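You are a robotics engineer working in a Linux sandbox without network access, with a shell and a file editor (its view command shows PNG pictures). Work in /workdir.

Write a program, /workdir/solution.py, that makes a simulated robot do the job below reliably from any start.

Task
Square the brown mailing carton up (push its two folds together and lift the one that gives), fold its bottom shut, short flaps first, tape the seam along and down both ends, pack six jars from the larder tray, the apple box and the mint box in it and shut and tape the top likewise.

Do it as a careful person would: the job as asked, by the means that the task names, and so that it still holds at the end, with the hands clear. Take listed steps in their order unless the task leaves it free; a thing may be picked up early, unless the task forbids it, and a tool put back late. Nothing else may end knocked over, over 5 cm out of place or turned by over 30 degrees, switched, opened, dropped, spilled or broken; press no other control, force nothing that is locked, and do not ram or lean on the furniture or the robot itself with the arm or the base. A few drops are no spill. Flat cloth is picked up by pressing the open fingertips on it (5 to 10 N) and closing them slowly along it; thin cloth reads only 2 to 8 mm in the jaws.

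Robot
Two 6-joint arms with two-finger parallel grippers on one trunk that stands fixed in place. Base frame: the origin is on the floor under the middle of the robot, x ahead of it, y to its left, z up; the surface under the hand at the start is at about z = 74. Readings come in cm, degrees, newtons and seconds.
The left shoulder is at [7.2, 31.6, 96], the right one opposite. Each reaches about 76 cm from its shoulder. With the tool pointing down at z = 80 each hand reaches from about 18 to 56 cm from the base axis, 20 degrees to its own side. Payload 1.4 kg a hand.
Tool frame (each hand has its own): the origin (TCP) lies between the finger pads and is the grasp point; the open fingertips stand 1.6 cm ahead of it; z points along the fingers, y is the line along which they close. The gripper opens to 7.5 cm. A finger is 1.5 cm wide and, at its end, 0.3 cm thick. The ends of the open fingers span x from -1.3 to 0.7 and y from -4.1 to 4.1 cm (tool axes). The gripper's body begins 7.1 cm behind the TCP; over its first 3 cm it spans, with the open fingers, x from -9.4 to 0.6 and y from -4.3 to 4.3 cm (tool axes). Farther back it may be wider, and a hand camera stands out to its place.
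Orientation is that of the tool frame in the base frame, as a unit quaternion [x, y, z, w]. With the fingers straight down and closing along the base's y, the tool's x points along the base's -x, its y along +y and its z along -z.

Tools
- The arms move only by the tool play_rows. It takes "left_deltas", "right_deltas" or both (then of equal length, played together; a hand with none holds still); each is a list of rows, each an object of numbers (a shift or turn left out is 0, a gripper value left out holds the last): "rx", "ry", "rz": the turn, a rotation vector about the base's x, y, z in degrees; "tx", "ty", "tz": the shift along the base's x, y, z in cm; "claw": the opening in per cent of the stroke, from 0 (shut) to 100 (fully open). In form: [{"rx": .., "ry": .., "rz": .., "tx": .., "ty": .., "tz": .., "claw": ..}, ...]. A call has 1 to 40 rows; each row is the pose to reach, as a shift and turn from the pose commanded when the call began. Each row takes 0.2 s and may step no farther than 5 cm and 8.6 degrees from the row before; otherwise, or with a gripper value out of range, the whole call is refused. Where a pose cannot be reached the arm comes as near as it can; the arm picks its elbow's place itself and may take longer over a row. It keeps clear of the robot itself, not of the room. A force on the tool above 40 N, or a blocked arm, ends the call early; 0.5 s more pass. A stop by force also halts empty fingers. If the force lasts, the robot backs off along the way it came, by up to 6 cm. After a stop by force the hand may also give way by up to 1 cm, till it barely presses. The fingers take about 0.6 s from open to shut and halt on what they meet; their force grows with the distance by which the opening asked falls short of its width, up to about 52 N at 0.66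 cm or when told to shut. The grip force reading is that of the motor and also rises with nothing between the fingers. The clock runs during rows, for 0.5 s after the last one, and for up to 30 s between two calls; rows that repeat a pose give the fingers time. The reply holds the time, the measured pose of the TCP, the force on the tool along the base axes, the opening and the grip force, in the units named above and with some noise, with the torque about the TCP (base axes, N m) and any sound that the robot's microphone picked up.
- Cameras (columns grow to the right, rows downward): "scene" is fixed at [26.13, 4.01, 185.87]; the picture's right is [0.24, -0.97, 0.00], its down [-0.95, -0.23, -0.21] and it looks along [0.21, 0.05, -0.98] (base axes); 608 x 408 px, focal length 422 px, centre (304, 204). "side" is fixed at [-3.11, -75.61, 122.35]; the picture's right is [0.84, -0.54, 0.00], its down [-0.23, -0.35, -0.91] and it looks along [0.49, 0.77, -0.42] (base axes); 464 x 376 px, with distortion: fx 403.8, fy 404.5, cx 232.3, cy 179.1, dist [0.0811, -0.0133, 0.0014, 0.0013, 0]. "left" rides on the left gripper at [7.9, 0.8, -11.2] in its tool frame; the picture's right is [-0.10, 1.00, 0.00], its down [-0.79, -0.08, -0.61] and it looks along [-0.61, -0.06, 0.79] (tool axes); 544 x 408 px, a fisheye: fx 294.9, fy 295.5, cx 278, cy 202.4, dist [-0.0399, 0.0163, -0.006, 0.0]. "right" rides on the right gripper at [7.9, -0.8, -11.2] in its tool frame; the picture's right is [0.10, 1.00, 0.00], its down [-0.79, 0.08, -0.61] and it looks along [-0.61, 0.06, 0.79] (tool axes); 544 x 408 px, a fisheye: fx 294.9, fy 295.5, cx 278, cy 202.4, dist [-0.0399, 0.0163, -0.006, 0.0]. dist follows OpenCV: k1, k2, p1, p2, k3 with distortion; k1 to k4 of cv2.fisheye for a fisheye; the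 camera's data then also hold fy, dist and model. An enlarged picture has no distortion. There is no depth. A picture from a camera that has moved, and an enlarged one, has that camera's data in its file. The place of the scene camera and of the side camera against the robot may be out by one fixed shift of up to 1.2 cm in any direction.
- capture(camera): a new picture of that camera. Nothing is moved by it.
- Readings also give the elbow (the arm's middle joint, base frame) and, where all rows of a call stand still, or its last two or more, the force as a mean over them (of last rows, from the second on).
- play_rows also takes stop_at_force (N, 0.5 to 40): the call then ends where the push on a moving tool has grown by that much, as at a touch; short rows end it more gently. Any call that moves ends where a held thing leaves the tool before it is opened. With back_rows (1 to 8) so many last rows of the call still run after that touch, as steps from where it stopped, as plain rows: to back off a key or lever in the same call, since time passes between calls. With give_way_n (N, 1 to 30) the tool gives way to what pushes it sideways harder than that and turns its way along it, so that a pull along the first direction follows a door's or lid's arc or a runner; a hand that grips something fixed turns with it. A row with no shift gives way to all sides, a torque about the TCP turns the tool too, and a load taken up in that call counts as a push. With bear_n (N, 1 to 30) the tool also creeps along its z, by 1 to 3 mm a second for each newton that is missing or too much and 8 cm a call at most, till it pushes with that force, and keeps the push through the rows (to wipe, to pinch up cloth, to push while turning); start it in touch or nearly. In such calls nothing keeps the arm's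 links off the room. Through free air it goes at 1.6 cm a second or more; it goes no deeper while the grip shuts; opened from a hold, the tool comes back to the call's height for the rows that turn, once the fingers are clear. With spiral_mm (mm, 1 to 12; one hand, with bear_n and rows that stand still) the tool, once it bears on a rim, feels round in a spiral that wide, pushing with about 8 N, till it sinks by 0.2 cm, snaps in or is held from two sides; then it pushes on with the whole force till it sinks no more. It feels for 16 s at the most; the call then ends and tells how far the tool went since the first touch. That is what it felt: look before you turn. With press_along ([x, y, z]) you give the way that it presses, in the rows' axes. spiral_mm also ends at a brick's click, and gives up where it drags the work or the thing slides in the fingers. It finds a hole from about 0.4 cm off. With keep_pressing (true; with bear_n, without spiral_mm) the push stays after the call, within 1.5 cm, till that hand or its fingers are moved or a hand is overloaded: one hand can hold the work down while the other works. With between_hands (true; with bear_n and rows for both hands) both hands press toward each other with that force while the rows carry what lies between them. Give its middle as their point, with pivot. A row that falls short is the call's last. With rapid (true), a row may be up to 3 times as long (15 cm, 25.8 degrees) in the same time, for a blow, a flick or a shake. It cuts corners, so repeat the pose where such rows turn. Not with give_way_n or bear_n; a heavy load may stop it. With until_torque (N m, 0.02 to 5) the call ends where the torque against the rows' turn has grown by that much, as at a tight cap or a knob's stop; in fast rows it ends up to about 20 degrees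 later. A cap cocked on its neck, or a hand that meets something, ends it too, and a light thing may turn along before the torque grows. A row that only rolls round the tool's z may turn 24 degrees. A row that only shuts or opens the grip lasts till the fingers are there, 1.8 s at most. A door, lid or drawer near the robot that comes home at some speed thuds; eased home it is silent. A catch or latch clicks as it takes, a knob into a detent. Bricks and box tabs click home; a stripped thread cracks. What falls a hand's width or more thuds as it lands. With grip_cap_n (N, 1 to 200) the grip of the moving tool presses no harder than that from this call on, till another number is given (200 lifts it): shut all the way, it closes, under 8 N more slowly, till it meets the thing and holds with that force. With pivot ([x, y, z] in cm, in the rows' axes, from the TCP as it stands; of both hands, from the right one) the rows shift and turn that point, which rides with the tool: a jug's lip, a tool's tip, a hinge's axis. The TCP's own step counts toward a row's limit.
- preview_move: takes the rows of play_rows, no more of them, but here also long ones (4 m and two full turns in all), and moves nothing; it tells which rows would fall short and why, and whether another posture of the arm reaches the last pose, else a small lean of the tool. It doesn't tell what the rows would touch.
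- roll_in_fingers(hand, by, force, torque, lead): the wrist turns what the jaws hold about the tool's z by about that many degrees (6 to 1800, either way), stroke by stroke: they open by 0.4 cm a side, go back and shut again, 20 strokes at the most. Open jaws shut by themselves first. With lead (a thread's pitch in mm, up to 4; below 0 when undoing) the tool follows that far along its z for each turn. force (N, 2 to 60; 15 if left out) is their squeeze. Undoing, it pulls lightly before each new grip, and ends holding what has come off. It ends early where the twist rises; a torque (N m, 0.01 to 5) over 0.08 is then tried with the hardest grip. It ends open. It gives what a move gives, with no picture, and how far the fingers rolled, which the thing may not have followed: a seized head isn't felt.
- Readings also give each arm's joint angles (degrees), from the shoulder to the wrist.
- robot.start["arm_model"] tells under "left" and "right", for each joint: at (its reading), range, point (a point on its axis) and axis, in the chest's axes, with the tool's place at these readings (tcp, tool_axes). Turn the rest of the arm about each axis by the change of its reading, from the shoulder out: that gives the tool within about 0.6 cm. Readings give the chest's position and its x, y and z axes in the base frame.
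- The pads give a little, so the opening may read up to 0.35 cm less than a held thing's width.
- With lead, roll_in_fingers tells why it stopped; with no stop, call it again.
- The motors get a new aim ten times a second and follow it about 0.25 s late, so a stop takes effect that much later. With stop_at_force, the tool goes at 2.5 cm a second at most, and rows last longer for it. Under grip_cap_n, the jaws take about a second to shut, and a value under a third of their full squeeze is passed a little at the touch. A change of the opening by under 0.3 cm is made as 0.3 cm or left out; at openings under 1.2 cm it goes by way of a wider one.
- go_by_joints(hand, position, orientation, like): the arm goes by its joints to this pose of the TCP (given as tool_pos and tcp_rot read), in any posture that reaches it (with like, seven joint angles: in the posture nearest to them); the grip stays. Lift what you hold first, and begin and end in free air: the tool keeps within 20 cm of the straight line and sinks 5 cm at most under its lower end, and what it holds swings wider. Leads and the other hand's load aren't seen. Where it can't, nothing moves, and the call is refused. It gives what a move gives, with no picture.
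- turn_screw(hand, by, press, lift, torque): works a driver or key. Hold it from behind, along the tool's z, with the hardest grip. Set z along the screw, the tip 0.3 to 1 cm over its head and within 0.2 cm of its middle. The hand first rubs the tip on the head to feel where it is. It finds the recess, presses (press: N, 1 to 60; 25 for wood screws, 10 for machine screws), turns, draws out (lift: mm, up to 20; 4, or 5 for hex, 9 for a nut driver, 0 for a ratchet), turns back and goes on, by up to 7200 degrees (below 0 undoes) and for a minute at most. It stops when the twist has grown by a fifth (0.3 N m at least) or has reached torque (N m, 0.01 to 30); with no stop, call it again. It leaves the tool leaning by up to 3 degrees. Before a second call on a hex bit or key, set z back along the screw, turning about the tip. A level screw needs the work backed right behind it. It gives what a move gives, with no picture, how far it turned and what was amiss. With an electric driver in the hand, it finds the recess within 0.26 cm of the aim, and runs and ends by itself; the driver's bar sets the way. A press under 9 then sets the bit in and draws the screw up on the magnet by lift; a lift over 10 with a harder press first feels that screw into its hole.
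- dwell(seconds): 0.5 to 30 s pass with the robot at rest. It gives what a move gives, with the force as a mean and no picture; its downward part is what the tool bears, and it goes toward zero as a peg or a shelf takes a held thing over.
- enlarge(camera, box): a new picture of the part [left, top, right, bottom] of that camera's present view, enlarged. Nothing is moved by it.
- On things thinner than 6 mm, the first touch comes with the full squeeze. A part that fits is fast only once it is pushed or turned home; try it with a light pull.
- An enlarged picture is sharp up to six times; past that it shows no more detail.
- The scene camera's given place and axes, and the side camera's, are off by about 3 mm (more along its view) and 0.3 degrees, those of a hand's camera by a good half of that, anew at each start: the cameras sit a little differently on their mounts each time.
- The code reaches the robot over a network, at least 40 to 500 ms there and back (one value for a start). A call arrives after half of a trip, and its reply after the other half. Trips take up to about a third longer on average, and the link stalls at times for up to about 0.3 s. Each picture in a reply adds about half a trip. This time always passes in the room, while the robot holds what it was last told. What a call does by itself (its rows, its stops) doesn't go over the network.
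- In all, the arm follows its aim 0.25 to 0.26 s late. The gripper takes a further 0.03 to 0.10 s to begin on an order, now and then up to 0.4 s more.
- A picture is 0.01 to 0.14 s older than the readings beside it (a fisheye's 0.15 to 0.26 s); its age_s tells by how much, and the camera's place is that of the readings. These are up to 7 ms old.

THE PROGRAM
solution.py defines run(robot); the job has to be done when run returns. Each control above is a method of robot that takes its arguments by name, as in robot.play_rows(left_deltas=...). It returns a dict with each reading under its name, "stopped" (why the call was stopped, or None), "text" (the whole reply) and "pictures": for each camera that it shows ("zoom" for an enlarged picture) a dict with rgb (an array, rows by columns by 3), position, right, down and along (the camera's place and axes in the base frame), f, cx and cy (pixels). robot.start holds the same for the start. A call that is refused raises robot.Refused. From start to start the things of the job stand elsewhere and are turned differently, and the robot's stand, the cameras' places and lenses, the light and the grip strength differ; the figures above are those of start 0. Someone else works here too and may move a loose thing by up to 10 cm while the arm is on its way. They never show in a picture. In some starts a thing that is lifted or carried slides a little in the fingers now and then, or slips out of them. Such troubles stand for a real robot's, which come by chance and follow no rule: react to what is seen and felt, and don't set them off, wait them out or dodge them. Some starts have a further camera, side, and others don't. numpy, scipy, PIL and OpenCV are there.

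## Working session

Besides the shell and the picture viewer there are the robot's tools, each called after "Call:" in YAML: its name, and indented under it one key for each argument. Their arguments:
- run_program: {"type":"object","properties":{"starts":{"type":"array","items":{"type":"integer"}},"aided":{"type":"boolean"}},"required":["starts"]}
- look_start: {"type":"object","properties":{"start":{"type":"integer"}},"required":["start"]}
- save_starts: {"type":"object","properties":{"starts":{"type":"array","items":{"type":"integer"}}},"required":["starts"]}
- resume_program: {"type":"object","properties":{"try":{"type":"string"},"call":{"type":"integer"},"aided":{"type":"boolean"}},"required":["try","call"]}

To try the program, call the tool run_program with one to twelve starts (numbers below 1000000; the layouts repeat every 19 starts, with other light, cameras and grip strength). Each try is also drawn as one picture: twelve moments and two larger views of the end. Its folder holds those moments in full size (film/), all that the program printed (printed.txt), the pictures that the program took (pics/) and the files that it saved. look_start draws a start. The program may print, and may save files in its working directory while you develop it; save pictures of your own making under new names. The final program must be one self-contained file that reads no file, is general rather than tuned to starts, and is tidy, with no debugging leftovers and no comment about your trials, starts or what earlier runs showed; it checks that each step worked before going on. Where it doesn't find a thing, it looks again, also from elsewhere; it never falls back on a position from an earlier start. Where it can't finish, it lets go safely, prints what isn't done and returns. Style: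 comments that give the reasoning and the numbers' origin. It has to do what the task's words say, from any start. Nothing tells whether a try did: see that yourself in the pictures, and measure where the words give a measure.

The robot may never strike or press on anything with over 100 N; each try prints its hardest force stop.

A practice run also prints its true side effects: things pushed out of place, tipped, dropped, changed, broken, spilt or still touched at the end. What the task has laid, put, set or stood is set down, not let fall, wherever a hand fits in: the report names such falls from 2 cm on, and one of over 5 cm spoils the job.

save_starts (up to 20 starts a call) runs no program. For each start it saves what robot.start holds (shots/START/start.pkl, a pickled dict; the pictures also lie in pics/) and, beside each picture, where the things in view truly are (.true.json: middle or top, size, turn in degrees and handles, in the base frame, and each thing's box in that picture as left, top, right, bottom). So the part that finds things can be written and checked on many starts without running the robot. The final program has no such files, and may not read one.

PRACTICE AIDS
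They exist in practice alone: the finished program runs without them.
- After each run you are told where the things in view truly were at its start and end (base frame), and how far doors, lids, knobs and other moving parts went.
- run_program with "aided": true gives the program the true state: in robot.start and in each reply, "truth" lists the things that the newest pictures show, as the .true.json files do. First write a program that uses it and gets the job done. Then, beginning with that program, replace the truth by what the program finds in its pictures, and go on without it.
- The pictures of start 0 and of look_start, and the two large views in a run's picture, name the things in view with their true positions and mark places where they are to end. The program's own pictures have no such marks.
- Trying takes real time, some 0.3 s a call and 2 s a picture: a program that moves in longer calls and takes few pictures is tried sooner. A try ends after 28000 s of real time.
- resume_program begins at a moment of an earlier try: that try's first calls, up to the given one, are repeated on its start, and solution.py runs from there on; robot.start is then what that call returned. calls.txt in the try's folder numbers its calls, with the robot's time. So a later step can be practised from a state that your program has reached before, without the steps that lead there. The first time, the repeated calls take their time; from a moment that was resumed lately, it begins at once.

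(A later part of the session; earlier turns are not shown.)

```bash
cd /workdir && cat src/a_base.py src/b_robot.py; cat dev.py 2>/dev/null || cat src/dev.py
```

```text
import collections
import contextlib
import functools
import itertools
import math
import re

import cv2
import numpy as np
from scipy import ndimage, optimize, spatial
from scipy.spatial.transform import Rotation

TABLE = 74.0
EX, EY, EZ = np.eye(3)
SIDES = ("left", "right")

# The carton, outside: long and short walls, their height, and the flaps (half a short wall).
LONG, WIDE, DEEP, FLAP, CARD = 22.0, 15.0, 9.6, 7.5, 0.35
FLAT_LONG, FLAT_WIDE = LONG + WIDE + 0.1, DEEP + 2 * FLAP + 0.2

TAPE_WIDTH = 4.8
STROKE = 7.5                      # the gripper's widest opening
TIP = np.array([-0.3, 0, 1.6])    # middle of the shut fingertips in the tool's frame


class Failed(Exception):
    """A step did not work, or was broken off by something unforeseen."""


# ------------------------------------------------------------------ geometry

def vec(*a):
    return np.array(a, float)


def unit(v):
    v = np.asarray(v, float)
    return v / np.linalg.norm(v)


def rot(axis, deg):
    return cv2.Rodrigues(unit(axis) * math.radians(deg))[0]


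def rotvec(R):
    """Rotation vector in degrees."""
    return np.degrees(Rotation.from_matrix(R).as_rotvec())


def from_rotvec(v):
    return cv2.Rodrigues(np.radians(v))[0]


def heading(v):
    return math.degrees(math.atan2(v[1], v[0]))


def level(deg):
    return vec(math.cos(math.radians(deg)), math.sin(math.radians(deg)), 0)


def wrap(a, period=360.0):
    return (a + period / 2) % period - period / 2


class Pose:
    """A rigid frame: origin p and axes R (columns)."""

    def __init__(self, p=(0, 0, 0), R=None):
        self.p = np.array(p, float)
        self.R = np.eye(3) if R is None else np.array(R, float)

    def __matmul__(self, other):
        return Pose(self.p + self.R @ other.p, self.R @ other.R)

    def __call__(self, *pts):
        pts = np.array(pts[0] if len(pts) == 1 else pts, float)
        return pts @ self.R.T + self.p

    def inv(self):
        return Pose(-self.R.T @ self.p, self.R.T)

    def shifted(self, v):
        return Pose(self.p + v, self.R)

    def turned(self, axis, deg, about=None):
        about = self.p if about is None else about
        Q = rot(axis, deg)
        return Pose(about + Q @ (self.p - about), Q @ self.R)

    def toward(self, other, t):
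        return Pose(self.p + t * (other.p - self.p), from_rotvec(t * rotvec(other.R @ self.R.T)) @ self.R)

    def gap(self, other):
        """Distance (cm) and angle (degrees) to another pose."""
        return np.linalg.norm(other.p - self.p), np.linalg.norm(rotvec(other.R @ self.R.T))


def change(a, b):
    """How far two poses are apart; 8 degrees count as 1 cm."""
    distance, angle = a.gap(b)
    return distance + angle / 8


def tip_at(point, R, tip=TIP):
    """The pose with these axes that puts one of its own points, as a rule the fingertips, at a place."""
    return Pose(point - R @ tip, R)


def place(x, y, yaw, z=TABLE):
    return Pose((x, y, z), rot(EZ, yaw))


def tool_axes(z, x):
    """Tool axes with the fingers along z and the camera side as near to x as can be."""
    z = unit(z)
    x = unit(np.asarray(x, float) - z * np.dot(x, z))
    return np.column_stack([x, np.cross(z, x), z])


def down(yaw=0.0, lean=0.0, toward=None):
    """Fingers down, the camera behind them as seen along the heading yaw; lean tips them toward that or another heading."""
    return rot(level(90 + (yaw if toward is None else toward)), -lean) @ rot(EZ, yaw) @ np.diag([-1.0, 1.0, -1.0])


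# ---------------------------------------------------------------- kinematics
# Link lengths as robot.start["arm_model"] gives them with the arm turned to its zero posture.
SHOULDER_Z, SHOULDER_OUT, UPPER = 96.0, 2.0, 26.4
FORE, FORE_BEND = math.hypot(24.5, 6.0), math.degrees(math.atan2(6.0, 24.5))
WRIST, WRIST_TO_TCP = 7.4, vec(4.4, 0, 16.63)
# A straight elbow may snap over to its other side and stay there, so it is always kept bent by 8 degrees.
REACH = math.sqrt(UPPER ** 2 + FORE ** 2 + 2 * UPPER * FORE * math.cos(math.radians(8)))
LIMITS = np.array([[-148, 173], [-88, 118], [FORE_BEND + 6, 175], [-88, 88], [2, 178], [-118, 118]], float)


def hand_sign(side):
    return 1.0 if side == "left" else -1.0


def arm_frames(side, q):
    """Shoulder, elbow, wrist-pitch and wrist-centre points and the tool's pose at the joint angles q."""
    s = hand_sign(side)
    R = rot(EZ, -s * q[0])
    shoulder = vec(6, 30 * s, SHOULDER_Z) + R @ vec(SHOULDER_OUT, 0, 0)
    R = R @ rot(EY, q[1])
    elbow = shoulder + R @ vec(0, 0, UPPER)
    R = R @ rot(EY, q[2] - 90)
    pitch = elbow + R @ vec(24.5, 0, 6.0)
    R = R @ rot(EY, q[3])
    centre = pitch + R @ vec(WRIST, 0, 0)
    R = R @ rot(EZ, s * (q[4] - 90)) @ rot(EX, -s * q[5]) @ rot(EY, 90)
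    return shoulder, elbow, pitch, centre, Pose(centre + R @ WRIST_TO_TCP, R)


def solve_arm(side, pose):
    """Joint angles for a tool pose and their least room (degrees) to a limit; the room is negative out of reach."""
    s = hand_sign(side)
    w = pose.p - pose.R @ WRIST_TO_TCP - vec(6, 30 * s, SHOULDER_Z)
    yaw = heading(w)
    R = rot(EZ, -yaw) @ pose.R
    z = R[:, 2]
    tilt = math.degrees(math.atan2(-z[2], z[0]))
    if tilt < -120:
        tilt += 360
    swing = math.degrees(math.asin(np.clip(z[1], -1, 1)))
    x = (rot(EY, tilt) @ rot(EZ, swing)).T @ R[:, 0]
    roll = math.degrees(math.atan2(x[1], -x[2]))
    r = math.hypot(w[0], w[1]) - SHOULDER_OUT - WRIST * math.cos(math.radians(tilt))
    h = w[2] + WRIST * math.sin(math.radians(tilt))
    d = math.hypot(r, h)
    short = max(d - REACH, 0.0)
    d = min(max(d, 2.0), REACH)
    inner = math.degrees(math.acos((UPPER ** 2 + FORE ** 2 - d * d) / (2 * UPPER * FORE)))
    lift = math.degrees(math.atan2(r, h) - math.acos((UPPER ** 2 + d * d - FORE ** 2) / (2 * UPPER * d)))
    bend = 180 - inner + FORE_BEND
    q = vec(-s * yaw, lift, bend, tilt - lift - bend + 90, 90 + s * swing, -s * roll)
    # A nearly straight elbow is a limit too: 12 degrees from straight is counted as none to spare.
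    room = min(np.min(q - LIMITS[:, 0]), np.min(LIMITS[:, 1] - q), 168 - inner - 10 * short)
    return q, room


def glide(side, a, b):
    """Poses along the straight line between two postures; unlike a straight line of the tool it meets no joint limit."""
    qa, qb = solve_arm(side, a)[0], solve_arm(side, b)[0]
    distance, angle = a.gap(b)
    n = math.ceil(max(np.abs(qb - qa).max() / 7.5, distance / 3.8, angle / 7.5, 0.1))
    return [arm_frames(side, qa + k / n * (qb - qa))[-1] for k in range(1, n)] + [b]


def eased(side, pose, about=None, room=6):
    """The pose, with the fingers tipped away from the shoulder as far as it takes to reach it."""
    across = level(90 + heading(pose.p - vec(6, 30 * hand_sign(side), 0)))
    poses = [pose.turned(across, -lean, about) for lean in range(0, 61, 4)]
    return max(poses, key=lambda p: min(solve_arm(side, p)[1], room))


# -------------------------------------------------------------------- shapes

def chain(a, b, radius):
    """Balls (rows of x, y, z, radius) along a line."""
    n = 2 + int(np.linalg.norm(np.subtract(b, a)) / max(radius, 1.0))
    return np.column_stack([np.linspace(a, b, n), np.full(n, radius)])


def ring(middle, radius, n, size):
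    return np.array([[*(middle + radius * level(360 * k / n)), size] for k in range(n)])


@functools.lru_cache(64)
def hand_shape(gap):
    """The gripper as balls in the tool's frame, as measured in side views; gap is its opening."""
    parts = [chain((-4.4, 0, -10), (-4.4, 0, -15), 2.9), chain((-4.4, 0, -17), (-4.4, 0, -17), 4.2),
             chain((-1.6, 0, -13.1), (7, 0, -13.1), 0.9), chain((8.5, -1, -12.6), (8.5, 1, -12.6), 1.6)]
    for s in (-1, 1):
        for z, back, thick in ((1.5, -0.5, 0.2), (0.7, -1.3, 0.35), (-0.3, -2.2, 0.5), (-1.5, -3.4, 0.8),
                               (-2.8, -4.9, 1.25), (-4.0, -6.4, 1.7)):
            y, r = s * (gap + thick) / 2, thick / 2
            parts.append(chain((0.6 - r, y, z), (back + r, y, z), r))
        parts.append(chain((-8.5, s * (gap / 2 + 1.15), -5.9), (-0.6, s * (gap / 2 + 1.15), -5.9), 1.15))
        parts += [chain((-8.5, s * y, -8.0), (-0.3, s * y, -8.0), 0.9) for y in (1.1, 3.4)]
    return np.vstack(parts)


def arm_shape(side, pose):
    """The links from the shoulder to the wrist as balls, as measured in pictures; the forearm is cranked at the elbow."""
    q = solve_arm(side, pose)[0]
    shoulder, elbow, pitch, centre, _ = arm_frames(side, q)
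    across = level(90 - hand_sign(side) * q[0])
    crank = pitch - 19 * rot(across, FORE_BEND) @ unit(pitch - elbow)
    motor = np.cross(unit(centre - pitch), across)
    return np.vstack([chain(shoulder, elbow, 3.6), chain(crank, pitch, 3.5), chain(pitch, centre + 3 * motor, 3.4),
                      chain(centre + 3 * motor, centre + 6 * motor, 3.4)]
                     + [chain(elbow + s * across, crank + s * across, 3.2) for s in (-2, 2)])


def arm_and_hand(side, pose, claw):
    return np.vstack([placed(pose, hand_shape(round(STROKE * claw / 100, 1))), arm_shape(side, pose)])


def own_room(side, pose):
    """How far a hand is from its own arm's foot and upper link, and its wrist from the stand, less the gap that the
    robot keeps from them."""
    shoulder, elbow, pitch, centre, _ = arm_frames(side, solve_arm(side, pose)[0])
    own = np.vstack([chain(shoulder - 12 * EZ, shoulder, 5), chain(shoulder, elbow, 5)])
    return min(Balls(own).distance(placed(pose, hand_shape(STROKE))), STAND.distance(chain(pitch, centre, 6.5)))


def lattice(low, high, pitch=2.0):
    """Points that fill a box, as balls of no size."""
    axes = [np.linspace(a, b, 1 + math.ceil((b - a) / pitch)) for a, b in zip(low, high)]
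    return np.array(list(itertools.product(*axes, [0.0])))


def placed(pose, balls):
    return np.column_stack([pose(balls[:, :3]), balls[:, 3]])


class Block:
    """A box-shaped obstacle."""

    def __init__(self, pose, size):
        self.pose, self.half = pose, np.array(size, float) / 2

    def distance(self, balls):
        d = np.abs(self.pose.inv()(balls[:, :3])) - self.half
        return np.min(np.linalg.norm(np.maximum(d, 0), axis=1) + np.minimum(d.max(1), 0) - balls[:, 3])


class Balls:
    """An obstacle made of balls."""

    def __init__(self, balls):
        self.balls = balls

    def distance(self, balls):
        return np.min(spatial.distance.cdist(self.balls[:, :3], balls[:, :3]) - self.balls[:, 3:] - balls[:, 3])


STAND = Block(Pose((0, 0, 80)), (32, 86, 8))      # the plate that carries both arms


# ------------------------------------------------------------------- cameras

class View:
    """One picture with the data of its camera."""

    def __init__(self, pic):
        self.rgb = np.asarray(pic["rgb"])
        self.pose = Pose(pic["position"], Rotation.from_matrix(
            np.column_stack([pic["right"], pic["down"], pic["along"]])).as_matrix())
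        self.f = vec(pic["f"], pic.get("fy", pic["f"]))
        self.c = vec(pic["cx"], pic["cy"])
        self.model = pic.get("model")
        self.dist = np.array(pic.get("dist", np.zeros(5)), float)

    def _bend(self, n):
        r2 = np.sum(n * n, -1, keepdims=True)
        k = self.dist
        if self.model == "fisheye":
            r = np.sqrt(r2) + 1e-9
            t = np.arctan(r)
            return n / r * t * (1 + t * t * (k[0] + t * t * (k[1] + t * t * (k[2] + t * t * k[3]))))
        if self.model:
            x, y = n[..., :1], n[..., 1:]
            skew = np.concatenate([2 * k[2] * x * y + k[3] * (r2 + 2 * x * x),
                                   k[2] * (r2 + 2 * y * y) + 2 * k[3] * x * y], -1)
            return n * (1 + r2 * (k[0] + r2 * (k[1] + r2 * k[4]))) + skew
        return n

    def pixel(self, pts):
        """Pixel (column, row; whole numbers at pixel middles) of base-frame points."""
        c = (np.asarray(pts, float) - self.pose.p) @ self.pose.R
        return self._bend(c[..., :2] / np.maximum(c[..., 2:], 1e-3)) * self.f + self.c - 0.5

    def ray(self, px):
        want = (np.asarray(px, float) + 0.5 - self.c) / self.f
        n = want
        if self.model == "fisheye":
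            k, d = self.dist, np.linalg.norm(want, axis=-1, keepdims=True) + 1e-9
            t = d
            for _ in range(8):
                t = d / (1 + t * t * (k[0] + t * t * (k[1] + t * t * (k[2] + t * t * k[3]))))
            n = want / d * np.tan(np.minimum(t, 1.55))
        elif self.model:
            for _ in range(8):
                n = n + want - self._bend(n)
        return np.concatenate([n, np.ones_like(n[..., :1])], -1) @ self.pose.R.T

    def at_height(self, px, z):
        d = self.ray(px)
        return self.pose.p + d * ((z - self.pose.p[2]) / d[..., 2])[..., None]


# -------------------------------------------------------------------- motion

class ArmModel:
    """Where a tool truly is at given joint readings.

    Its 14 numbers: six joint offsets, the shift and the tilt of the arm's foot, and the shift of the camera on its mount.
    """
    USUAL = np.r_[0, 0.4, np.zeros(8), -0.9, np.zeros(3)]
    SPREAD = np.r_[0.4, 0.4, 0.5, 2.5, 2.0, 2.5, 1.5, 1.5, 0.4, 0.3, 0.3, 0.18, 0.18, 0.18]
    SOFT = vec(0.19, 0.19, 0.22, 5.4, 5.6, 6.0)         # degrees that a motor lags its aim for each N m
    GIVE = vec(0.04, 0.025, 0.07, 0.34, 0.51, 0.5)      # degrees that a joint yields behind its motor for each N m
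    WEIGHTS = (11.8, 9.8, 6.9, 8.8)                     # N: upper arm, forearm, wrist, hand

    def __init__(self, side, numbers=None):
        self.side = side
        self.numbers = self.USUAL.copy() if numbers is None else numbers
        foot, tilt = vec(6, 30 * hand_sign(side), 92), from_rotvec([*self.numbers[9:11], 0])
        self.foot = Pose(foot - tilt @ foot + self.numbers[6:9], tilt)
        self.mount = Pose(self.numbers[11:14])

    def torques(self, q, forces=()):
        """Joint torques (N m) of the arm's own weight, and of outside forces given as (point on the tool, force)."""
        shoulder, elbow, pitch, centre, tool = arm_frames(self.side, q)
        s = hand_sign(self.side)
        across = level(90 - s * q[0])
        origins = np.array([vec(6, 30 * s, 0), shoulder, elbow, pitch, centre, centre])
        axes = np.array([-s * EZ, across, across, across, s * np.cross(unit(centre - pitch), across), -s * tool.R[:, 2]])

        def of(point, force):
            return np.sum(np.cross(point - origins, force) * axes, 1) / 100

        middles = [(shoulder + elbow) / 2, (elbow + pitch) / 2, (pitch + centre) / 2, centre + 7 * tool.R[:, 2]]
        own = sum(of(p, -w * EZ) * (np.arange(6) <= k + 1) for k, (p, w) in enumerate(zip(middles, self.WEIGHTS)))
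        return own, sum((of(tool(p), f) for p, f in forces), np.zeros(6))

    def true_pose(self, q, read, lag=0.0):
        """The motors' lag behind their aim tells the outside torques, and so how far the joints yield to them."""
        bent = q + self.numbers[:6] + self.GIVE * (self.torques(q)[0] - lag / self.SOFT)
        return self.foot @ arm_frames(self.side, bent)[-1] @ arm_frames(self.side, q)[-1].inv() @ read
< truncated lines 373-672 >
...('tilt')))
    print('[%d] T %s:' % (NCALL[0], tag), '; '.join(sorted(o)))
def save(name, v):
    cv2.imwrite(name + '.png', cv2.cvtColor(v.rgb if isinstance(v, View) else v, cv2.COLOR_RGB2BGR))
NSNAP = [0]
def snap(rig, p, half=22, cams=('scene', 'side'), tag=''):
    for cam in cams:
        if cam in SIDES: z = rig.look(cam)
        elif cam == 'scene': z = rig.close_up(np.array(p, float), half)
        else:
            v = getattr(rig, 'sideview', None)
            if v is None: continue
            c = v.pixel(p); h = half * v.f[0] / np.linalg.norm(v.pose.p - p)
            H, W = v.rgb.shape[:2]
            hw, hh = min(h * W / H, W / 2), min(h, H / 2)
            c = np.clip(c, [hw, hh], [W - hw, H - hh])
            z = rig.zoom(cam, [c[0] - hw, c[1] - hh, c[0] + hw, c[1] + hh])
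        save('s%02d_%s_%s' % (NSNAP[0], tag, cam), z); NSNAP[0] += 1
    tshow(tag)
def _plain(o):
    if isinstance(o, (Pose, View, Arm, ArmModel, Rig, Job)) or type(o).__module__ == Pose.__module__ and hasattr(o, '__dict__') and not isinstance(o, type):
        return ('__obj__', type(o).__name__, {k: _plain(v) for k, v in o.__dict__.items() if k not in ('robot', 'left', 'right') or not isinstance(o, Rig)})
    if isinstance(o, dict): return {k: _plain(v) for k, v in o.items()}
    if isinstance(o, list): return [_plain(v) for v in o]
    if isinstance(o, tuple): return tuple(_plain(v) for v in o)
    return o
def _live(o):
    if isinstance(o, tuple) and len(o) == 3 and isinstance(o[0], str) and o[0] == '__obj__':
        c = globals()[o[1]]; x = c.__new__(c); x.__dict__.update({k: _live(v) for k, v in o[2].items()}); return x
    if isinstance(o, dict): return {k: _live(v) for k, v in o.items()}
    if isinstance(o, list): return [_live(v) for v in o]
    if isinstance(o, tuple): return tuple(_live(v) for v in o)
    return o
def checkpoint(job, name):
    job.rig.call('dwell', seconds=0.5)
    job.truth_ = Rig.truth
    pickle.dump((NCALL[0], _plain(job)), open('ck_%s.pkl' % name, 'wb'))
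    print('CHECKPOINT', name, 'call', NCALL[0], 'time', Rig.time)
def begin(robot, run=None, name=None, at=None):
    if run is None:
        job = Job(robot)
        if 'side' in robot.start['pictures']: job.rig.sideview = View(robot.start['pictures']['side'])
        return job
    NCALL[0], o = pickle.load(open('/workdir/runs/%s/ck_%s.pkl' % (run, name), 'rb'))
    job = _live(o); rig = job.rig
    rig.robot = robot; rig.left, rig.right = rig.arms['left'], rig.arms['right']
    for a in rig.arms.values():
        a.__dict__.setdefault('adrift',True); a.__dict__.setdefault('held',np.zeros((0,4)))
        if not hasattr(a,'push'): a.load, a.contact, a.push, a.lag = (np.zeros(3), 0.0), TIP, np.zeros(3), np.zeros(6)
    if not hasattr(rig,'obstacles'): rig.obstacles={"bench": Block(Pose((50, 0, TABLE - 20)), (200, 300, 40)),"stand": Block(Pose((0, 0, 80)), (32, 86, 8))}
    rig.obstacles=job.things
    rig.obstacles.update(stand=Block(Pose((0, 0, 80)), (32, 86, 8)),trunk=Block(Pose((-11, 0, 110)), (20, 32, 60)))
    Rig.truth = getattr(job, 'truth_', None) or robot.start.get('truth', [])
    if at:
        with open('/workdir/runs/%s/states.pkl' % at[0], 'rb') as f:
            while NCALL[0] != at[1] or f.tell() == 0: NCALL[0], arms, Rig.truth = pickle.load(f)
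        rig.arms = _live(arms); rig.left, rig.right = rig.arms['left'], rig.arms['right']
    for x in Rig.truth: LAST[x['name']] = x
    return job
def jacobian(side, q):
    T0 = arm_frames(side, q)[-1]; J = np.zeros((6, 6))
    for k in range(6):
        d = np.zeros(6); d[k] = 0.01; T = arm_frames(side, q + d)[-1]
        J[:, k] = np.r_[(T.p - T0.p) / 100, np.radians(rotvec(T.R @ T0.R.T))] / math.radians(0.01)
    return J

def tframe():
    t = truth('brown mailing carton inside')[0]
    return place(t['top'][0], t['top'][1], t['yaw'] + 90) @ Pose((4.2, -7.5, 0))
def theta():
    w = [x['now'] if 'back' not in x['name'] else 180 - x['now'] for x in Rig.truth if 'wall' in x['name']]
    return round(w[0], 1) if w else None
def tbox(T=None):
    """true frame of the carton: origin at the middle of the front wall's inner face; x to the top flaps, y to the left fold"""
    P = tparts(T)
    if '' not in P:
        for n, s in (('front bottom flap', 1), ('front top flap', -1)):
            if n in P: return place(*P[n]['pivot'][:2], wrap(heading(P[n]['axis']) + 90, 180)) @ Pose((4.8 * s, 0, 0))
        for n, s in (('back bottom flap', 1), ('back top flap', -1)):
            if n in P and P[n]['pivot'][2] < 76: return place(*P[n]['pivot'][:2], wrap(heading(P[n]['axis']) + 90, 180)) @ Pose((4.8 * s, 15.1, 0))
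    t = P.get('') or LAST['brown mailing carton']
    return place(t['centre'][0], t['centre'][1], t['yaw'] + 90)
def tgun():
    t = LAST.get('red tape gun') or dict(centre=[53.1,-31.4,76.9], yaw=15.0)
    return place(t['centre'][0], t['centre'][1], t['yaw'], t['centre'][2]) @ Pose((-2.33, -1.62, 0))
def wrench(arm):
    """outside force and torque (about TCP, base axes) from the motors' lag"""
    return np.linalg.solve(jacobian(arm.side, arm.q).T, -arm.lag / ArmModel.SOFT)
def tall(*words):
    for x in Rig.truth:
        if any(w in x['name'] for w in words): print('   ', {k: v for k, v in x.items() if k != 'box'})
def tstand():
    """true frame of the standing carton: on the table, x = long axis toward near-left"""
    t = truth('brown mailing carton')[0]; h = 135 + wrap(t['yaw'] - 135, 180)
    return place(*t['centre'][:2], h) @ Pose((0, -7.68 if t['centre'][2] > 83 else 7.68, 0))
def flaps(which='bottom'):
    return ' '.join('%s=%.0f' % (x['name'].split()[3][0].upper(), x['now']) for x in sorted(Rig.truth, key=lambda x: x['name']) if which + ' flap' in x['name'])
def arm_balls(side, pose, gap):
    return np.vstack([placed(pose, hand_shape(round(gap,1))), arm_shape(side, pose)])
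def apart(a, b):
    return np.min(np.linalg.norm(a[:, None, :3] - b[None, :, :3], axis=-1) - a[:, None, 3] - b[None, :, 3])
def flap_block(S, out, half, z, a):
    side = np.cross(EZ, out); F = Pose(half * out + z * EZ, np.column_stack([out, side, EZ])).turned(side, -a)
    return Block(S @ F @ Pose((0.17, 0, 3.75)), (0.35, 14.4 if half > 10 else 22, 7.5))
_play2 = Rig.play
def _apart(self, tracks, **o):
    n = len(next(iter(tracks.values()))); worst = (99, 0)
    for k in range(n):
        e = {s: tracks[s][k][:2] if s in tracks else (a.aim, a.claw) for s, a in self.arms.items()}
        worst = min(worst, (apart(*[arm_balls(s, p, c * .075) for s, (p, c) in e.items()]), k))
    if worst[0] < 0.3: print('  [%d] LIMIT arms apart %.1f at row %d/%d' % (NCALL[0] + 1, *worst, n))
    return _play2(self, tracks, **o)
if os.environ.get('DRY'): Rig.play = _apart

# ---- whole-job helpers
DRY=bool(os.environ.get('DRY')); AIDED=[True]; NSEE=[0]
def _note(self,*w): print('[%d] %.0fs'%(NCALL[0],Rig.time),*[x.round(2) if isinstance(x,np.ndarray) else round(x,2) if isinstance(x,float) else x for x in w])
Bench.note=_note
C_='brown mailing carton'
def tparts(T=None): return {x['name'][len(C_)+1:]:x for x in (Rig.truth if T is None else T) if x['name'].startswith(C_)}
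def tcarton(c,T=None,off=np.zeros(3)):
    """true pose (fitted to the truth's centres and hinges), flap angles (None where unknown) and misfit of a carton"""
    T=tparts(T); up=c.height==ON_BOTTOM; which,other=('top','bottom') if up else ('bottom','top')
    names=['left','right']+(['front','back'] if up else ['back','front'])
    ang=[T[n+' '+which+' flap']['now'] if n+' '+which+' flap' in T else None for n in names]
    th=[x['now'] if 'back' not in k else 180-x['now'] for k,x in T.items() if 'wall' in k]; th=[x['now'] if 'left' not in k else 180-x['now'] for k,x in T.items() if 'wall' in k]
    skew=(90-th[0]) if th else 0.0; pts=[]; dirs=[]
    for k,n in enumerate(names):
        b=FACING[k]*(HALF_LONG if k<2 else HALF_WIDE)+(k>=2)*HALF_WIDE*math.sin(math.radians(skew))*(-EX if n=='back' else EX)*1.0
        for key,f,z in ((n+' '+which+' flap','pivot',c.height-.4*(k<2)),(n+' '+other+' flap','pivot',c.height-DEEP+.4*(k<2)),(n+' wall' if n!='front' else '','centre',c.height-DEEP/2)):
            if key in T:
                pts.append((b+z*EZ,np.array(T[key][f])+off))
                if k>=2 and f=='pivot': dirs.append(heading(T[key]['axis']))
    if '' in T: dirs.append(T['']['yaw'] if abs(c.pose.R[2,2])>.5 else T['']['yaw'])
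    if not pts: return None,ang,skew,0
    A,B=map(np.array,zip(*pts)); h0=heading(c.pose.R[:,0])
    def res(v):
        P=c.pose.shifted(vec(v[0],v[1],0)).turned(EZ,v[2]); return np.r_[(P(A)-B).ravel(),[wrap(h0+v[2]-d,180)/5 for d in dirs[:1] if abs(wrap(h0-d,180))<40],v[2]*.001]
    r=optimize.least_squares(res,np.zeros(3)); v=r.x
    return c.pose.shifted(vec(v[0],v[1],0)).turned(EZ,v[2]),ang,skew,float(np.abs(r.fun).max())
def ttube(c,T,off):
    """truth for any state: fits pose and skew to the hinge middles and wall middles"""
    P=tparts(T); up=c.height==ON_BOTTOM; which,other=('top','bottom') if up else ('bottom','top'); names=['left','right']+(['front','back'] if up else ['back','front'])
    ang=[P[n+' '+which+' flap']['now'] if n+' '+which+' flap' in P else None for n in names]
    pts=[];dirs=[]
    for k,n in enumerate(names):
        for key,f,z in ((n+' '+which+' flap','pivot',0),(n+' '+other+' flap','pivot',DEEP-.8*(k<2)),(n+' wall' if n!='front' else '','centre',DEEP/2-.4*(k<2))):
            if key in P:
                pts.append((k,z,np.array(P[key][f])+off))
                if f=='pivot' and abs(P[key]['axis'][2])<.5: dirs.append((k,heading(P[key]['axis'])))
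    if not pts: return None,ang,0
    def make(v): return c.changed(c.pose.shifted(vec(v[0],v[1],0)).turned(EZ,v[2]),skew=c.skew+v[3])
    def res(v):
        W=make(v).panels(); return np.r_[np.ravel([W[k][0](0,0,z)-p for k,z,p in pts]),[wrap(heading(W[k][0].R[:,1])-d,180)/5 for k,d in dirs],v[2]*.002,v[3]*.002]
    r=optimize.least_squares(res,np.zeros(4)); t=make(r.x); t.angles=[a if b is None else b for a,b in zip(c.angles,ang)]
    return t,ang,float(np.abs(r.fun).max())
def dump(file,view,**d):
    cv2.imwrite(file+'.png',view.rgb[...,::-1])
    pickle.dump(dict(view=_plain({k:x for k,x in view.__dict__.items() if k not in ('rgb','points','seen')}),truth=Rig.truth,**_plain(d)),open(file+'.pkl','wb'))
def _note2(self,*w):
    if w[0]!='fit': return _note(self,*w)
    view,fit=w[1:]; c=fit.carton; g=self.carton; d=g.pose.R.T@(c.middle-g.middle); o=''
    dump('see%03d'%NCALL[0],view,guess=g,fit=c,off=self.off,arms=self.rig.arms)
    if AIDED[0]:
        t,ang,bad=ttube(c,None,self.off)
        if t is not None: o='| err %s %.0f A %s sk %.0f bad %.1f'%((c.middle-t.middle)[:2].round(1),wrap(heading(c.pose.R[:,0])-heading(t.pose.R[:,0])),[None if a is None else round(a) for a in ang],t.skew,bad)
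    _note(self,'C %s%s at (%.1f %.1f %.0f) moved %s %.0f s %.0f/%.2f A %s sk %.0f'%('L' if c.lying else 'SU'[c.height==ON_BOTTOM],'T'*c.taped,*c.middle[:2],heading(c.pose.R[:,0]),d.round(1),wrap(heading(c.pose.R[:,0])-heading(g.pose.R[:,0])),fit.score,fit.share,[round(a) for a in c.angles],c.skew),o)
Bench.note=_note2; Bench.off=np.zeros(3)
def tthing(job,thing,near):
    n='red tape gun' if isinstance(thing,Gun) else 'jar' if isinstance(thing,Jar) else thing.name
    return min(truth(n),key=lambda t:np.linalg.norm(t['centre']+job.off-near),default=None)
_search=Bench.search
def _search2(self,thing,view,near,half,fallen=False):
    r=_search(self,thing,view,near,half,fallen); mid=vec(2.33,1.62,0) if isinstance(thing,Gun) else thing.middle
    t=tthing(self,thing,(r or thing.pose)(mid)) if AIDED[0] else None
    dump('find%03d'%NCALL[0],view,name=thing.name,near=near,half=half,things=self.things,true=t,off=self.off,corner=self.corner)
    _note(self,'search',thing.name,'F'*fallen,view.model or 'scene','NONE' if r is None else 'moved %s up %s'%((r(mid)-thing.pose(mid))[:2].round(1),r.R[2].round(1)),'' if t is None else '| true %s yaw %.0f tilt %s'%(np.round(t['centre']+self.off,1),t['yaw'],t.get('tilt'))+('' if r is None else ' err %s'%(r(mid)-t['centre']-self.off).round(1)))
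    return r
Bench.search=_search2
_fhg=gun_sits_right
def gun_sits_right(view,gun):
    dump('held%03d'%NCALL[0],view,gun=gun); return _fhg(view,gun)
_pack=Job.pack
def _pack2(self,side,names,slot):
    _pack(self,side,names,slot)
    if DRY or not AIDED[0]: return
    P=self.carton.pose; o=[(np.linalg.norm(P.inv()(t['centre']+self.off)[:2]-slot[:2]),P.inv()(t['centre']+self.off),t) for t in Rig.truth if t['name'] in ('jar',*BOXES)]
    if o: d,p,t=min(o,key=lambda e:e[0]); _note(self,'   true place off',p[:2]-slot[:2],'z',p[2],'tilt',t.get('tilt'))
Job.pack=_pack2
def stages(robot,first=0,last=99,run=None,fix=lambda job:0):
    AIDED[0]='truth' in robot.start
    job=begin(robot,run,str(first-1)) if run else begin(robot)
    fix(job); steps=job.steps()
    for k in range(first,min(last+1,len(steps))):
        print('=====',k,steps[k][0],'call',NCALL[0],'t %.0f'%Rig.time); t0=time.process_time(); STAGE[0]=k
        try: job.persist(steps[k][1])
        except Failed as e:
            print('FAILED',k,steps[k][0],e)
            if not DRY: snap(job.rig,vec(42,-4,82),half=30); job.give_up()
            return job
        if k==0 and not DRY:
            job.off=np.zeros(3)
            if AIDED[0]: job.off=job.flat.p-(tbox(robot.start['truth']+list(LAST.values()))@Pose((0,-7.55,0))).p
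            print('corner',job.corner,'off',job.off,{n:(t.pose.p[:2].round(1).tolist(),round(heading(t.pose.R[:,0]))) for n,t in job.things.items() if isinstance(t,Thing)})
        if k==1: print(*['%s (%.1f %.1f %.0f)'%(n,*p.p[:2],heading(p.R[:,0])) for n in ('flat','lane','standing','spot','upright','parking') for p in [getattr(job,n,None)] if p],'cpu %.0f'%(time.process_time()-t0))
        if not DRY: checkpoint(job,str(k))
    print('DONE up to',k); return job
STAGE=[0]
def find_ck(robot):
    """the newest checkpoint that this resumed start comes from"""
    import glob, re
    t=robot.start['time']; out=[]
    for f in glob.glob('/workdir/runs/*/printed.txt')+glob.glob('/workdir/runs/*/log.txt'):
        for m in re.finditer(r'CHECKPOINT (\d+) call (\d+) time ([\d.]+)',open(f).read()):
            run=f.split('/')[-2]
            if abs(float(m[3])-t)<3:
                A=pickle.load(open('/workdir/runs/%s/ck_%s.pkl'%(run,m[1]),'rb'))[1][2]['rig'][2]['arms']
                out.append((round(abs(float(m[3])-t)+sum(np.linalg.norm(A[s][2]['read'][2]['p']-robot.start[s+'_tool_pos']) for s in SIDES),2),-int(run[:3]),run,int(m[1])))
    print('RESUME',min(out)); return min(out)[2:]
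def resume(robot,last=99,fix=lambda job:0):
    try:
        if robot.start['time']<1: return stages(robot,0,last)
        run,k=find_ck(robot); return stages(robot,k+1,last,run,fix)
    except Exception as e:
        if DRY: raise
        import traceback; print(traceback.format_exc()); print('FAILED crash',repr(e))
```

```bash
cd /workdir && cat src/b_robot.py
```

```text
# -------------------------------------------------------------------- motion

class ArmModel:
    """Where a tool truly is at given joint readings.

    Its 14 numbers: six joint offsets, the shift and the tilt of the arm's foot, and the shift of the camera on its mount.
    """
    USUAL = np.r_[0, 0.4, np.zeros(8), -0.9, np.zeros(3)]
    SPREAD = np.r_[0.4, 0.4, 0.5, 2.5, 2.0, 2.5, 1.5, 1.5, 0.4, 0.3, 0.3, 0.18, 0.18, 0.18]
    SOFT = vec(0.19, 0.19, 0.22, 5.4, 5.6, 6.0)         # degrees that a motor lags its aim for each N m
    GIVE = vec(0.04, 0.025, 0.07, 0.34, 0.51, 0.5)      # degrees that a joint yields behind its motor for each N m
    WEIGHTS = (11.8, 9.8, 6.9, 8.8)                     # N: upper arm, forearm, wrist, hand

    def __init__(self, side, numbers=None):
        self.side = side
        self.numbers = self.USUAL.copy() if numbers is None else numbers
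        foot, tilt = vec(6, 30 * hand_sign(side), 92), from_rotvec([*self.numbers[9:11], 0])
        self.foot = Pose(foot - tilt @ foot + self.numbers[6:9], tilt)
        self.mount = Pose(self.numbers[11:14])

    def torques(self, q, forces=()):
        """Joint torques (N m) of the arm's own weight, and of outside forces given as (point on the tool, force)."""
        shoulder, elbow, pitch, centre, tool = arm_frames(self.side, q)
        s = hand_sign(self.side)
        across = level(90 - s * q[0])
        origins = np.array([vec(6, 30 * s, 0), shoulder, elbow, pitch, centre, centre])
        axes = np.array([-s * EZ, across, across, across, s * np.cross(unit(centre - pitch), across), -s * tool.R[:, 2]])

        def of(point, force):
            return np.sum(np.cross(point - origins, force) * axes, 1) / 100

        middles = [(shoulder + elbow) / 2, (elbow + pitch) / 2, (pitch + centre) / 2, centre + 7 * tool.R[:, 2]]
        own = sum(of(p, -w * EZ) * (np.arange(6) <= k + 1) for k, (p, w) in enumerate(zip(middles, self.WEIGHTS)))
        return own, sum((of(tool(p), f) for p, f in forces), np.zeros(6))

    def true_pose(self, q, read, lag=0.0):
        """The motors' lag behind their aim tells the outside torques, and so how far the joints yield to them."""
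        bent = q + self.numbers[:6] + self.GIVE * (self.torques(q)[0] - lag / self.SOFT)
        return self.foot @ arm_frames(self.side, bent)[-1] @ arm_frames(self.side, q)[-1].inv() @ read

    def joints_for(self, pose, forces=()):
        """The motors' aim that brings the tool to a true pose against outside forces."""
        q = solve_arm(self.side, self.foot.inv() @ pose)[0]
        own, outside = self.torques(q, forces)
        return q - self.numbers[:6] - self.GIVE * (own + outside) - self.SOFT * outside


class Arm:
    """One arm: aim and at are true poses, told and read are the same in the motors' terms.

    It bears a load (point on the tool, weight) and pushes with a force at its contact point.
    """

    def __init__(self, side, reply):
        self.side, self.model, self.told = side, ArmModel(side), None
        self.contact, self.push, self.adrift = TIP, np.zeros(3), False
        self.carry()
        self.take(reply)
        self.aim, self.claw = self.at, 100.0

    def carry(self, balls=np.zeros((0, 4)), point=np.zeros(3), weight=0.0, jaws=0.0):
        self.held, self.load, self.jaws = balls, (point, weight), jaws

    def lost_load(self):
        """Fingers that lose their load close further, or halt with no force."""
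        return self.jaws > 0 and (self.gap < 0.8 * self.jaws - 0.1 or self.grip < 3)

    def shape(self, pose=None, claw=None):
        """The arm, the hand and what it holds as balls."""
        pose = pose or self.aim
        claw = 100 * self.gap / STROKE if self.jaws else self.claw if claw is None else claw
        return np.vstack([arm_and_hand(self.side, pose, claw), placed(pose, self.held)])

    def take(self, reply):
        s = self.side
        self.q = np.delete(np.array(reply[s + "_joint angles"], float), 2)
        self.read = Pose(reply[s + "_tool_pos"], Rotation.from_quat(reply[s + "_tcp_rot"]).as_matrix())
        self.told = self.told or self.read
        self.lag = solve_arm(s, self.told)[0] - solve_arm(s, self.read)[0]
        self.at = self.model.true_pose(self.q, self.read, self.lag)
        self.force = np.array(reply[s + "_ft_force"], float)
        self.gap = float(reply[s + "_finger_gap"])
        self.grip = float(reply[s + "_finger_force"])

    def catch_up(self):
        """A stop leaves the motors' aim unknown by some millimetres; in free air they lag it only by the load."""
        self.lag = -self.model.SOFT * self.model.torques(self.q, [(self.load[0], -self.load[1] * EZ)])[1]
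        self.told = arm_frames(self.side, solve_arm(self.side, self.read)[0] + self.lag)[-1]
        self.at, self.adrift = self.model.true_pose(self.q, self.read, self.lag), False

    def refit(self, model):
        """Takes up a new model; the arm stays where it is."""
        self.model = model
        self.aim = self.at = model.true_pose(self.q, self.read, self.lag)

    def joints_for(self, pose, push):
        return self.model.joints_for(pose, [(self.load[0], -self.load[1] * EZ), (self.contact, -push)])

    def command(self, pose, push):
        return arm_frames(self.side, np.clip(self.joints_for(pose, push), LIMITS[:, 0] + 0.5, LIMITS[:, 1] - 0.5))[-1]

    def room(self, pose, push=np.zeros(3)):
        """Degrees to the nearest joint limit at this true pose."""
        q = self.joints_for(pose, push)
        return min(solve_arm(self.side, self.model.foot.inv() @ pose)[1], np.min(q - LIMITS[:, 0]), np.min(LIMITS[:, 1] - q))


class Rig:
    """The robot, driven by true poses in the scene camera's frame."""

    def __init__(self, robot):
        self.robot = robot
        self.arms = {s: Arm(s, robot.start) for s in SIDES}
        self.left, self.right = self.arms["left"], self.arms["right"]
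        self.obstacles = {"bench": Block(Pose((50, 0, TABLE - 20)), (200, 300, 40)),
                          "stand": STAND,
                          "trunk": Block(Pose((-11, 0, 110)), (20, 32, 60))}    # as far as preview_move tells
        self.scene_drop, self.wood, self.heard = 0.0, {}, ""
        self.scene = View(robot.start["pictures"]["scene"])

    def call(self, name, **args):
        try:
            reply = getattr(self.robot, name)(**args)
        except self.robot.Refused as refusal:
            for arm in self.arms.values():
                arm.told, arm.aim, arm.adrift = arm.read, arm.at, True
            raise Failed("a call was refused: %s" % refusal)
        if "left_tool_pos" in reply:
            # A row that falls short ends the call just as a stop does.
            reply["stopped"] = reply["stopped"] or "".join(re.findall(r"out of reach.*", reply["text"]))
            for arm in self.arms.values():
                if reply["stopped"]:
                    arm.told, arm.adrift = None, True
                arm.take(reply)
        self.heard += " ".join(re.findall(r"heard:(.*)", reply.get("text", "")))
        return reply

    def play(self, tracks, **options):
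        """Plays equally long lists of (pose, claw, push), one a hand; tells whether they ended at a touch that was asked for.

        The rows go on after one that falls short, and after a flap that slid between the fingers was reported as lost.
        """
        sides = list(tracks)
        todo = list(zip(*tracks.values()))
        if any(self.arms[s].room(tracks[s][-1][0]) < -25 for s in sides):
            raise Failed("the work is out of reach")
        while todo:
            # Any stop takes the push off both hands, so the idle one is told its place again.
            for side, arm in self.arms.items():
                if side not in sides and arm.push.any() and arm.told is arm.read:
                    sides, todo = sides + [side], [e + ((arm.aim, arm.claw, arm.push),) for e in todo]
            last, rows = [self.arms[s].told for s in sides], []
            for i, entries in enumerate(todo):
                told = [self.arms[s].command(pose, push) for s, (pose, _, push) in zip(sides, entries)]
                # Pushes and loads lengthen the motors' steps: split those that pass a row's limits.
                n = math.ceil(max(max(d / 4.9, a / 8.5, 0.01) for d, a in (p.gap(t) for p, t in zip(last, told))))
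                if rows and len(rows) + n > 40:
                    break
                rows += [([p.toward(t, (k + 1) / n) for p, t in zip(last, told)], i) for k in range(n)]
                last = told
            args, done = dict(options), rows[-1][1]
            for k, side in enumerate(sides):
                arm = self.arms[side]
                deltas = [np.r_[t[k].p - arm.told.p, rotvec(t[k].R @ arm.told.R.T), todo[i][k][1]] for t, i in rows]
                args[side + "_deltas"] = [dict(zip(("tx", "ty", "tz", "rx", "ry", "rz", "claw"), map(float, d))) for d in deltas]
                arm.told, (arm.aim, arm.claw, arm.push) = last[k], todo[done][k]
            stopped = self.call("play_rows", **args)["stopped"]
            lost = [side for side, arm in self.arms.items() if arm.lost_load()]
            if re.search("left the tool|out of reach", stopped) and not lost:
                row = re.search(r"row (\d+)", stopped)
                done = rows[min(int(row.group(1)), len(rows)) - 1][1] if row else 0
                todo = todo[done + 1:] or (todo[-1:] if len(todo) > 1 else [])
                if not todo and "out of reach" in stopped and any(change(self.arms[s].at, self.arms[s].aim) > 2.5 for s in sides):
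                    for arm in self.arms.values():
                        arm.aim, arm.push = arm.at, np.zeros(3)
                    raise Failed("an arm cannot get to its work")
            elif stopped or lost:
                pressing = any(arm.push.any() for arm in self.arms.values())
                for arm in self.arms.values():
                    arm.aim, arm.push = arm.at, np.zeros(3)
                if lost:
                    self.arms[lost[0]].carry()
                    raise Failed("a thing slipped out of the %s hand" % lost[0])
                if pressing or "stop_at_force" not in options:
                    raise Failed("an arm ran into something")
                return True
            else:
                todo = todo[done + 1:]
        return False

    def move(self, left=None, right=None, claw=None, push=None, step=3.0, turn=7.0, rows=1, hold=0, **options):
        """Straight moves through a pose or a list of poses; two hands pass their n-th poses together.

        claw and push are one value or one for each side; a push grows over the first leg.
        """
        goals = {s: g if isinstance(g, list) else [g] for s, g in zip(SIDES, (left, right)) if g is not None}
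        legs = max(len(g) for g in goals.values())
        claws, pushes = ({s: v.get(s) if isinstance(v, dict) else v for s in goals} for v in (claw, push))
        tracks = {s: [] for s in goals}
        last = {s: self.arms[s].aim for s in goals}
        for k in range(legs):
            nxt = {s: g[min(k, len(g) - 1)] for s, g in goals.items()}
            gaps = [last[s].gap(nxt[s]) for s in goals]
            n = max(rows, math.ceil(max(max(d / step, a / turn) for d, a in gaps)))
            for s in goals:
                arm = self.arms[s]
                c = arm.claw if claws[s] is None else claws[s]
                f = arm.push if pushes[s] is None else pushes[s] * np.ones(3)
                tracks[s] += [(last[s].toward(nxt[s], t), c, f + (arm.push - f) * (1 - t) * (k == 0))
                              for t in np.arange(1, n + 1) / n]
            last = nxt
        for track in tracks.values():
            track += track[-1:] * hold
        return self.play(tracks, **options)

    def clearance(self, side, pose, claw=None):
        """How far an arm at this pose would be from the nearest thing, the other arm included."""
        balls = self.arms[side].shape(pose, claw)
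        other = Balls(self.arms["right" if side == "left" else "left"].shape())
        return min(own_room(side, pose), *(o.distance(balls) for o in [*self.obstacles.values(), other]))

    def travel(self, side, goal, claw=None, margin=2.5):
        """Brings a hand to a pose through free air, rising or drawing back at either end as far as is needed."""
        arm = self.arms[side]
        start, claw = arm.aim, arm.claw if claw is None else claw
        if start is goal and claw == arm.claw and not arm.adrift:
            return
        wide = max(claw, arm.claw)
        ends = [(p, self.clearance(side, p, wide)) for p in (start, goal)]

        def ways_out(p):
            raised = [eased(side, p.shifted(h * EZ)) for h in (4, 9, 15, 22)]
            return [p] + [r for r in raised + [p.shifted(-d * p.R[:, 2]) for d in (5, 10)] if solve_arm(side, r)[1] > 2]

        @functools.lru_cache(None)
        def spare(a, b):
            # Near its ends a path cannot keep more distance than the ends themselves do.
            return min(self.clearance(side, p, wide) + 0.2 - min(margin, *(c + 0.2 * p.gap(e)[0] for e, c in ends))
                       for p in glide(side, a, b))

        high = eased(side, Pose((30, 38 * hand_sign(side), 104), down(0, 20)))
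        routes = [[start, *[p for p in vias if p not in (None, start, goal)], goal]
                  for vias in itertools.product(ways_out(start), (None, high), ways_out(goal))]
        routes.sort(key=lambda r: sum(a.gap(b)[0] for a, b in zip(r, r[1:])))
        route = next((r for r in routes if all(spare(a, b) >= 0 for a, b in zip(r, r[1:]))), None)
        if route is None:
            route = max(routes, key=lambda r: min(spare(a, b) for a, b in zip(r, r[1:])))
            if min(spare(a, b) for a, b in zip(route, route[1:])) < 0.5 - margin:
                raise Failed("the %s arm has no free way" % side)
        path = [p for a, b in zip(route, route[1:]) for p in glide(side, a, b)]
        self.play({side: [(p, claw, np.zeros(3)) for p in path + path[-1:]]})
        if arm.adrift:
            arm.catch_up()

    def feel(self, poses, way=-EZ, most=1.5):
        """Feels for a surface that the hands should meet at these poses; tells how much sooner each one met it."""
        found = {}
        for depth in np.arange(0.2, most, 0.3):
            self.move(**{s: p.shifted(depth * way) for s, p in poses.items() if s not in found}, step=0.5)
            for side, pose in poses.items():
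                arm = self.arms[side]
                if side not in found and -arm.force @ way > 6:    # friction alone reads up to 4 N
                    found[side] = (pose(arm.contact) - arm.at(arm.contact)) @ way
            if len(found) == len(poses):
                break
        return found

    def _placed(self, camera, picture):
        view = View(picture)
        view.wood = self.wood.get(camera)
        if camera in SIDES:
            arm = self.arms[camera]
            view.pose = arm.at @ arm.model.mount @ arm.read.inv() @ view.pose
        elif camera == "scene":
            view.pose = view.pose.shifted(-self.scene_drop * EZ)
        return view

    def look(self, camera="scene"):
        return self._placed(camera, self.call("capture", camera=camera)["pictures"][camera])

    def zoom(self, camera, box):
        reply = self.call("enlarge", camera=camera, box=[int(round(b)) for b in box])
        return self._placed(camera, reply["pictures"]["zoom"])

    def close_up(self, point, half):
        """An enlarged scene picture that shows at least half cm round the point."""
        size = vec(*self.scene.rgb.shape[1::-1])
        reach = half * self.scene.f[0] / ((point - self.scene.pose.p) @ self.scene.pose.R[:, 2])
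        reach = size * min(reach / size[1], 0.5)
        middle = np.clip(self.scene.pixel(point), reach, size - reach)
        return self.zoom("scene", [*(middle - reach), *(middle + reach)])
```

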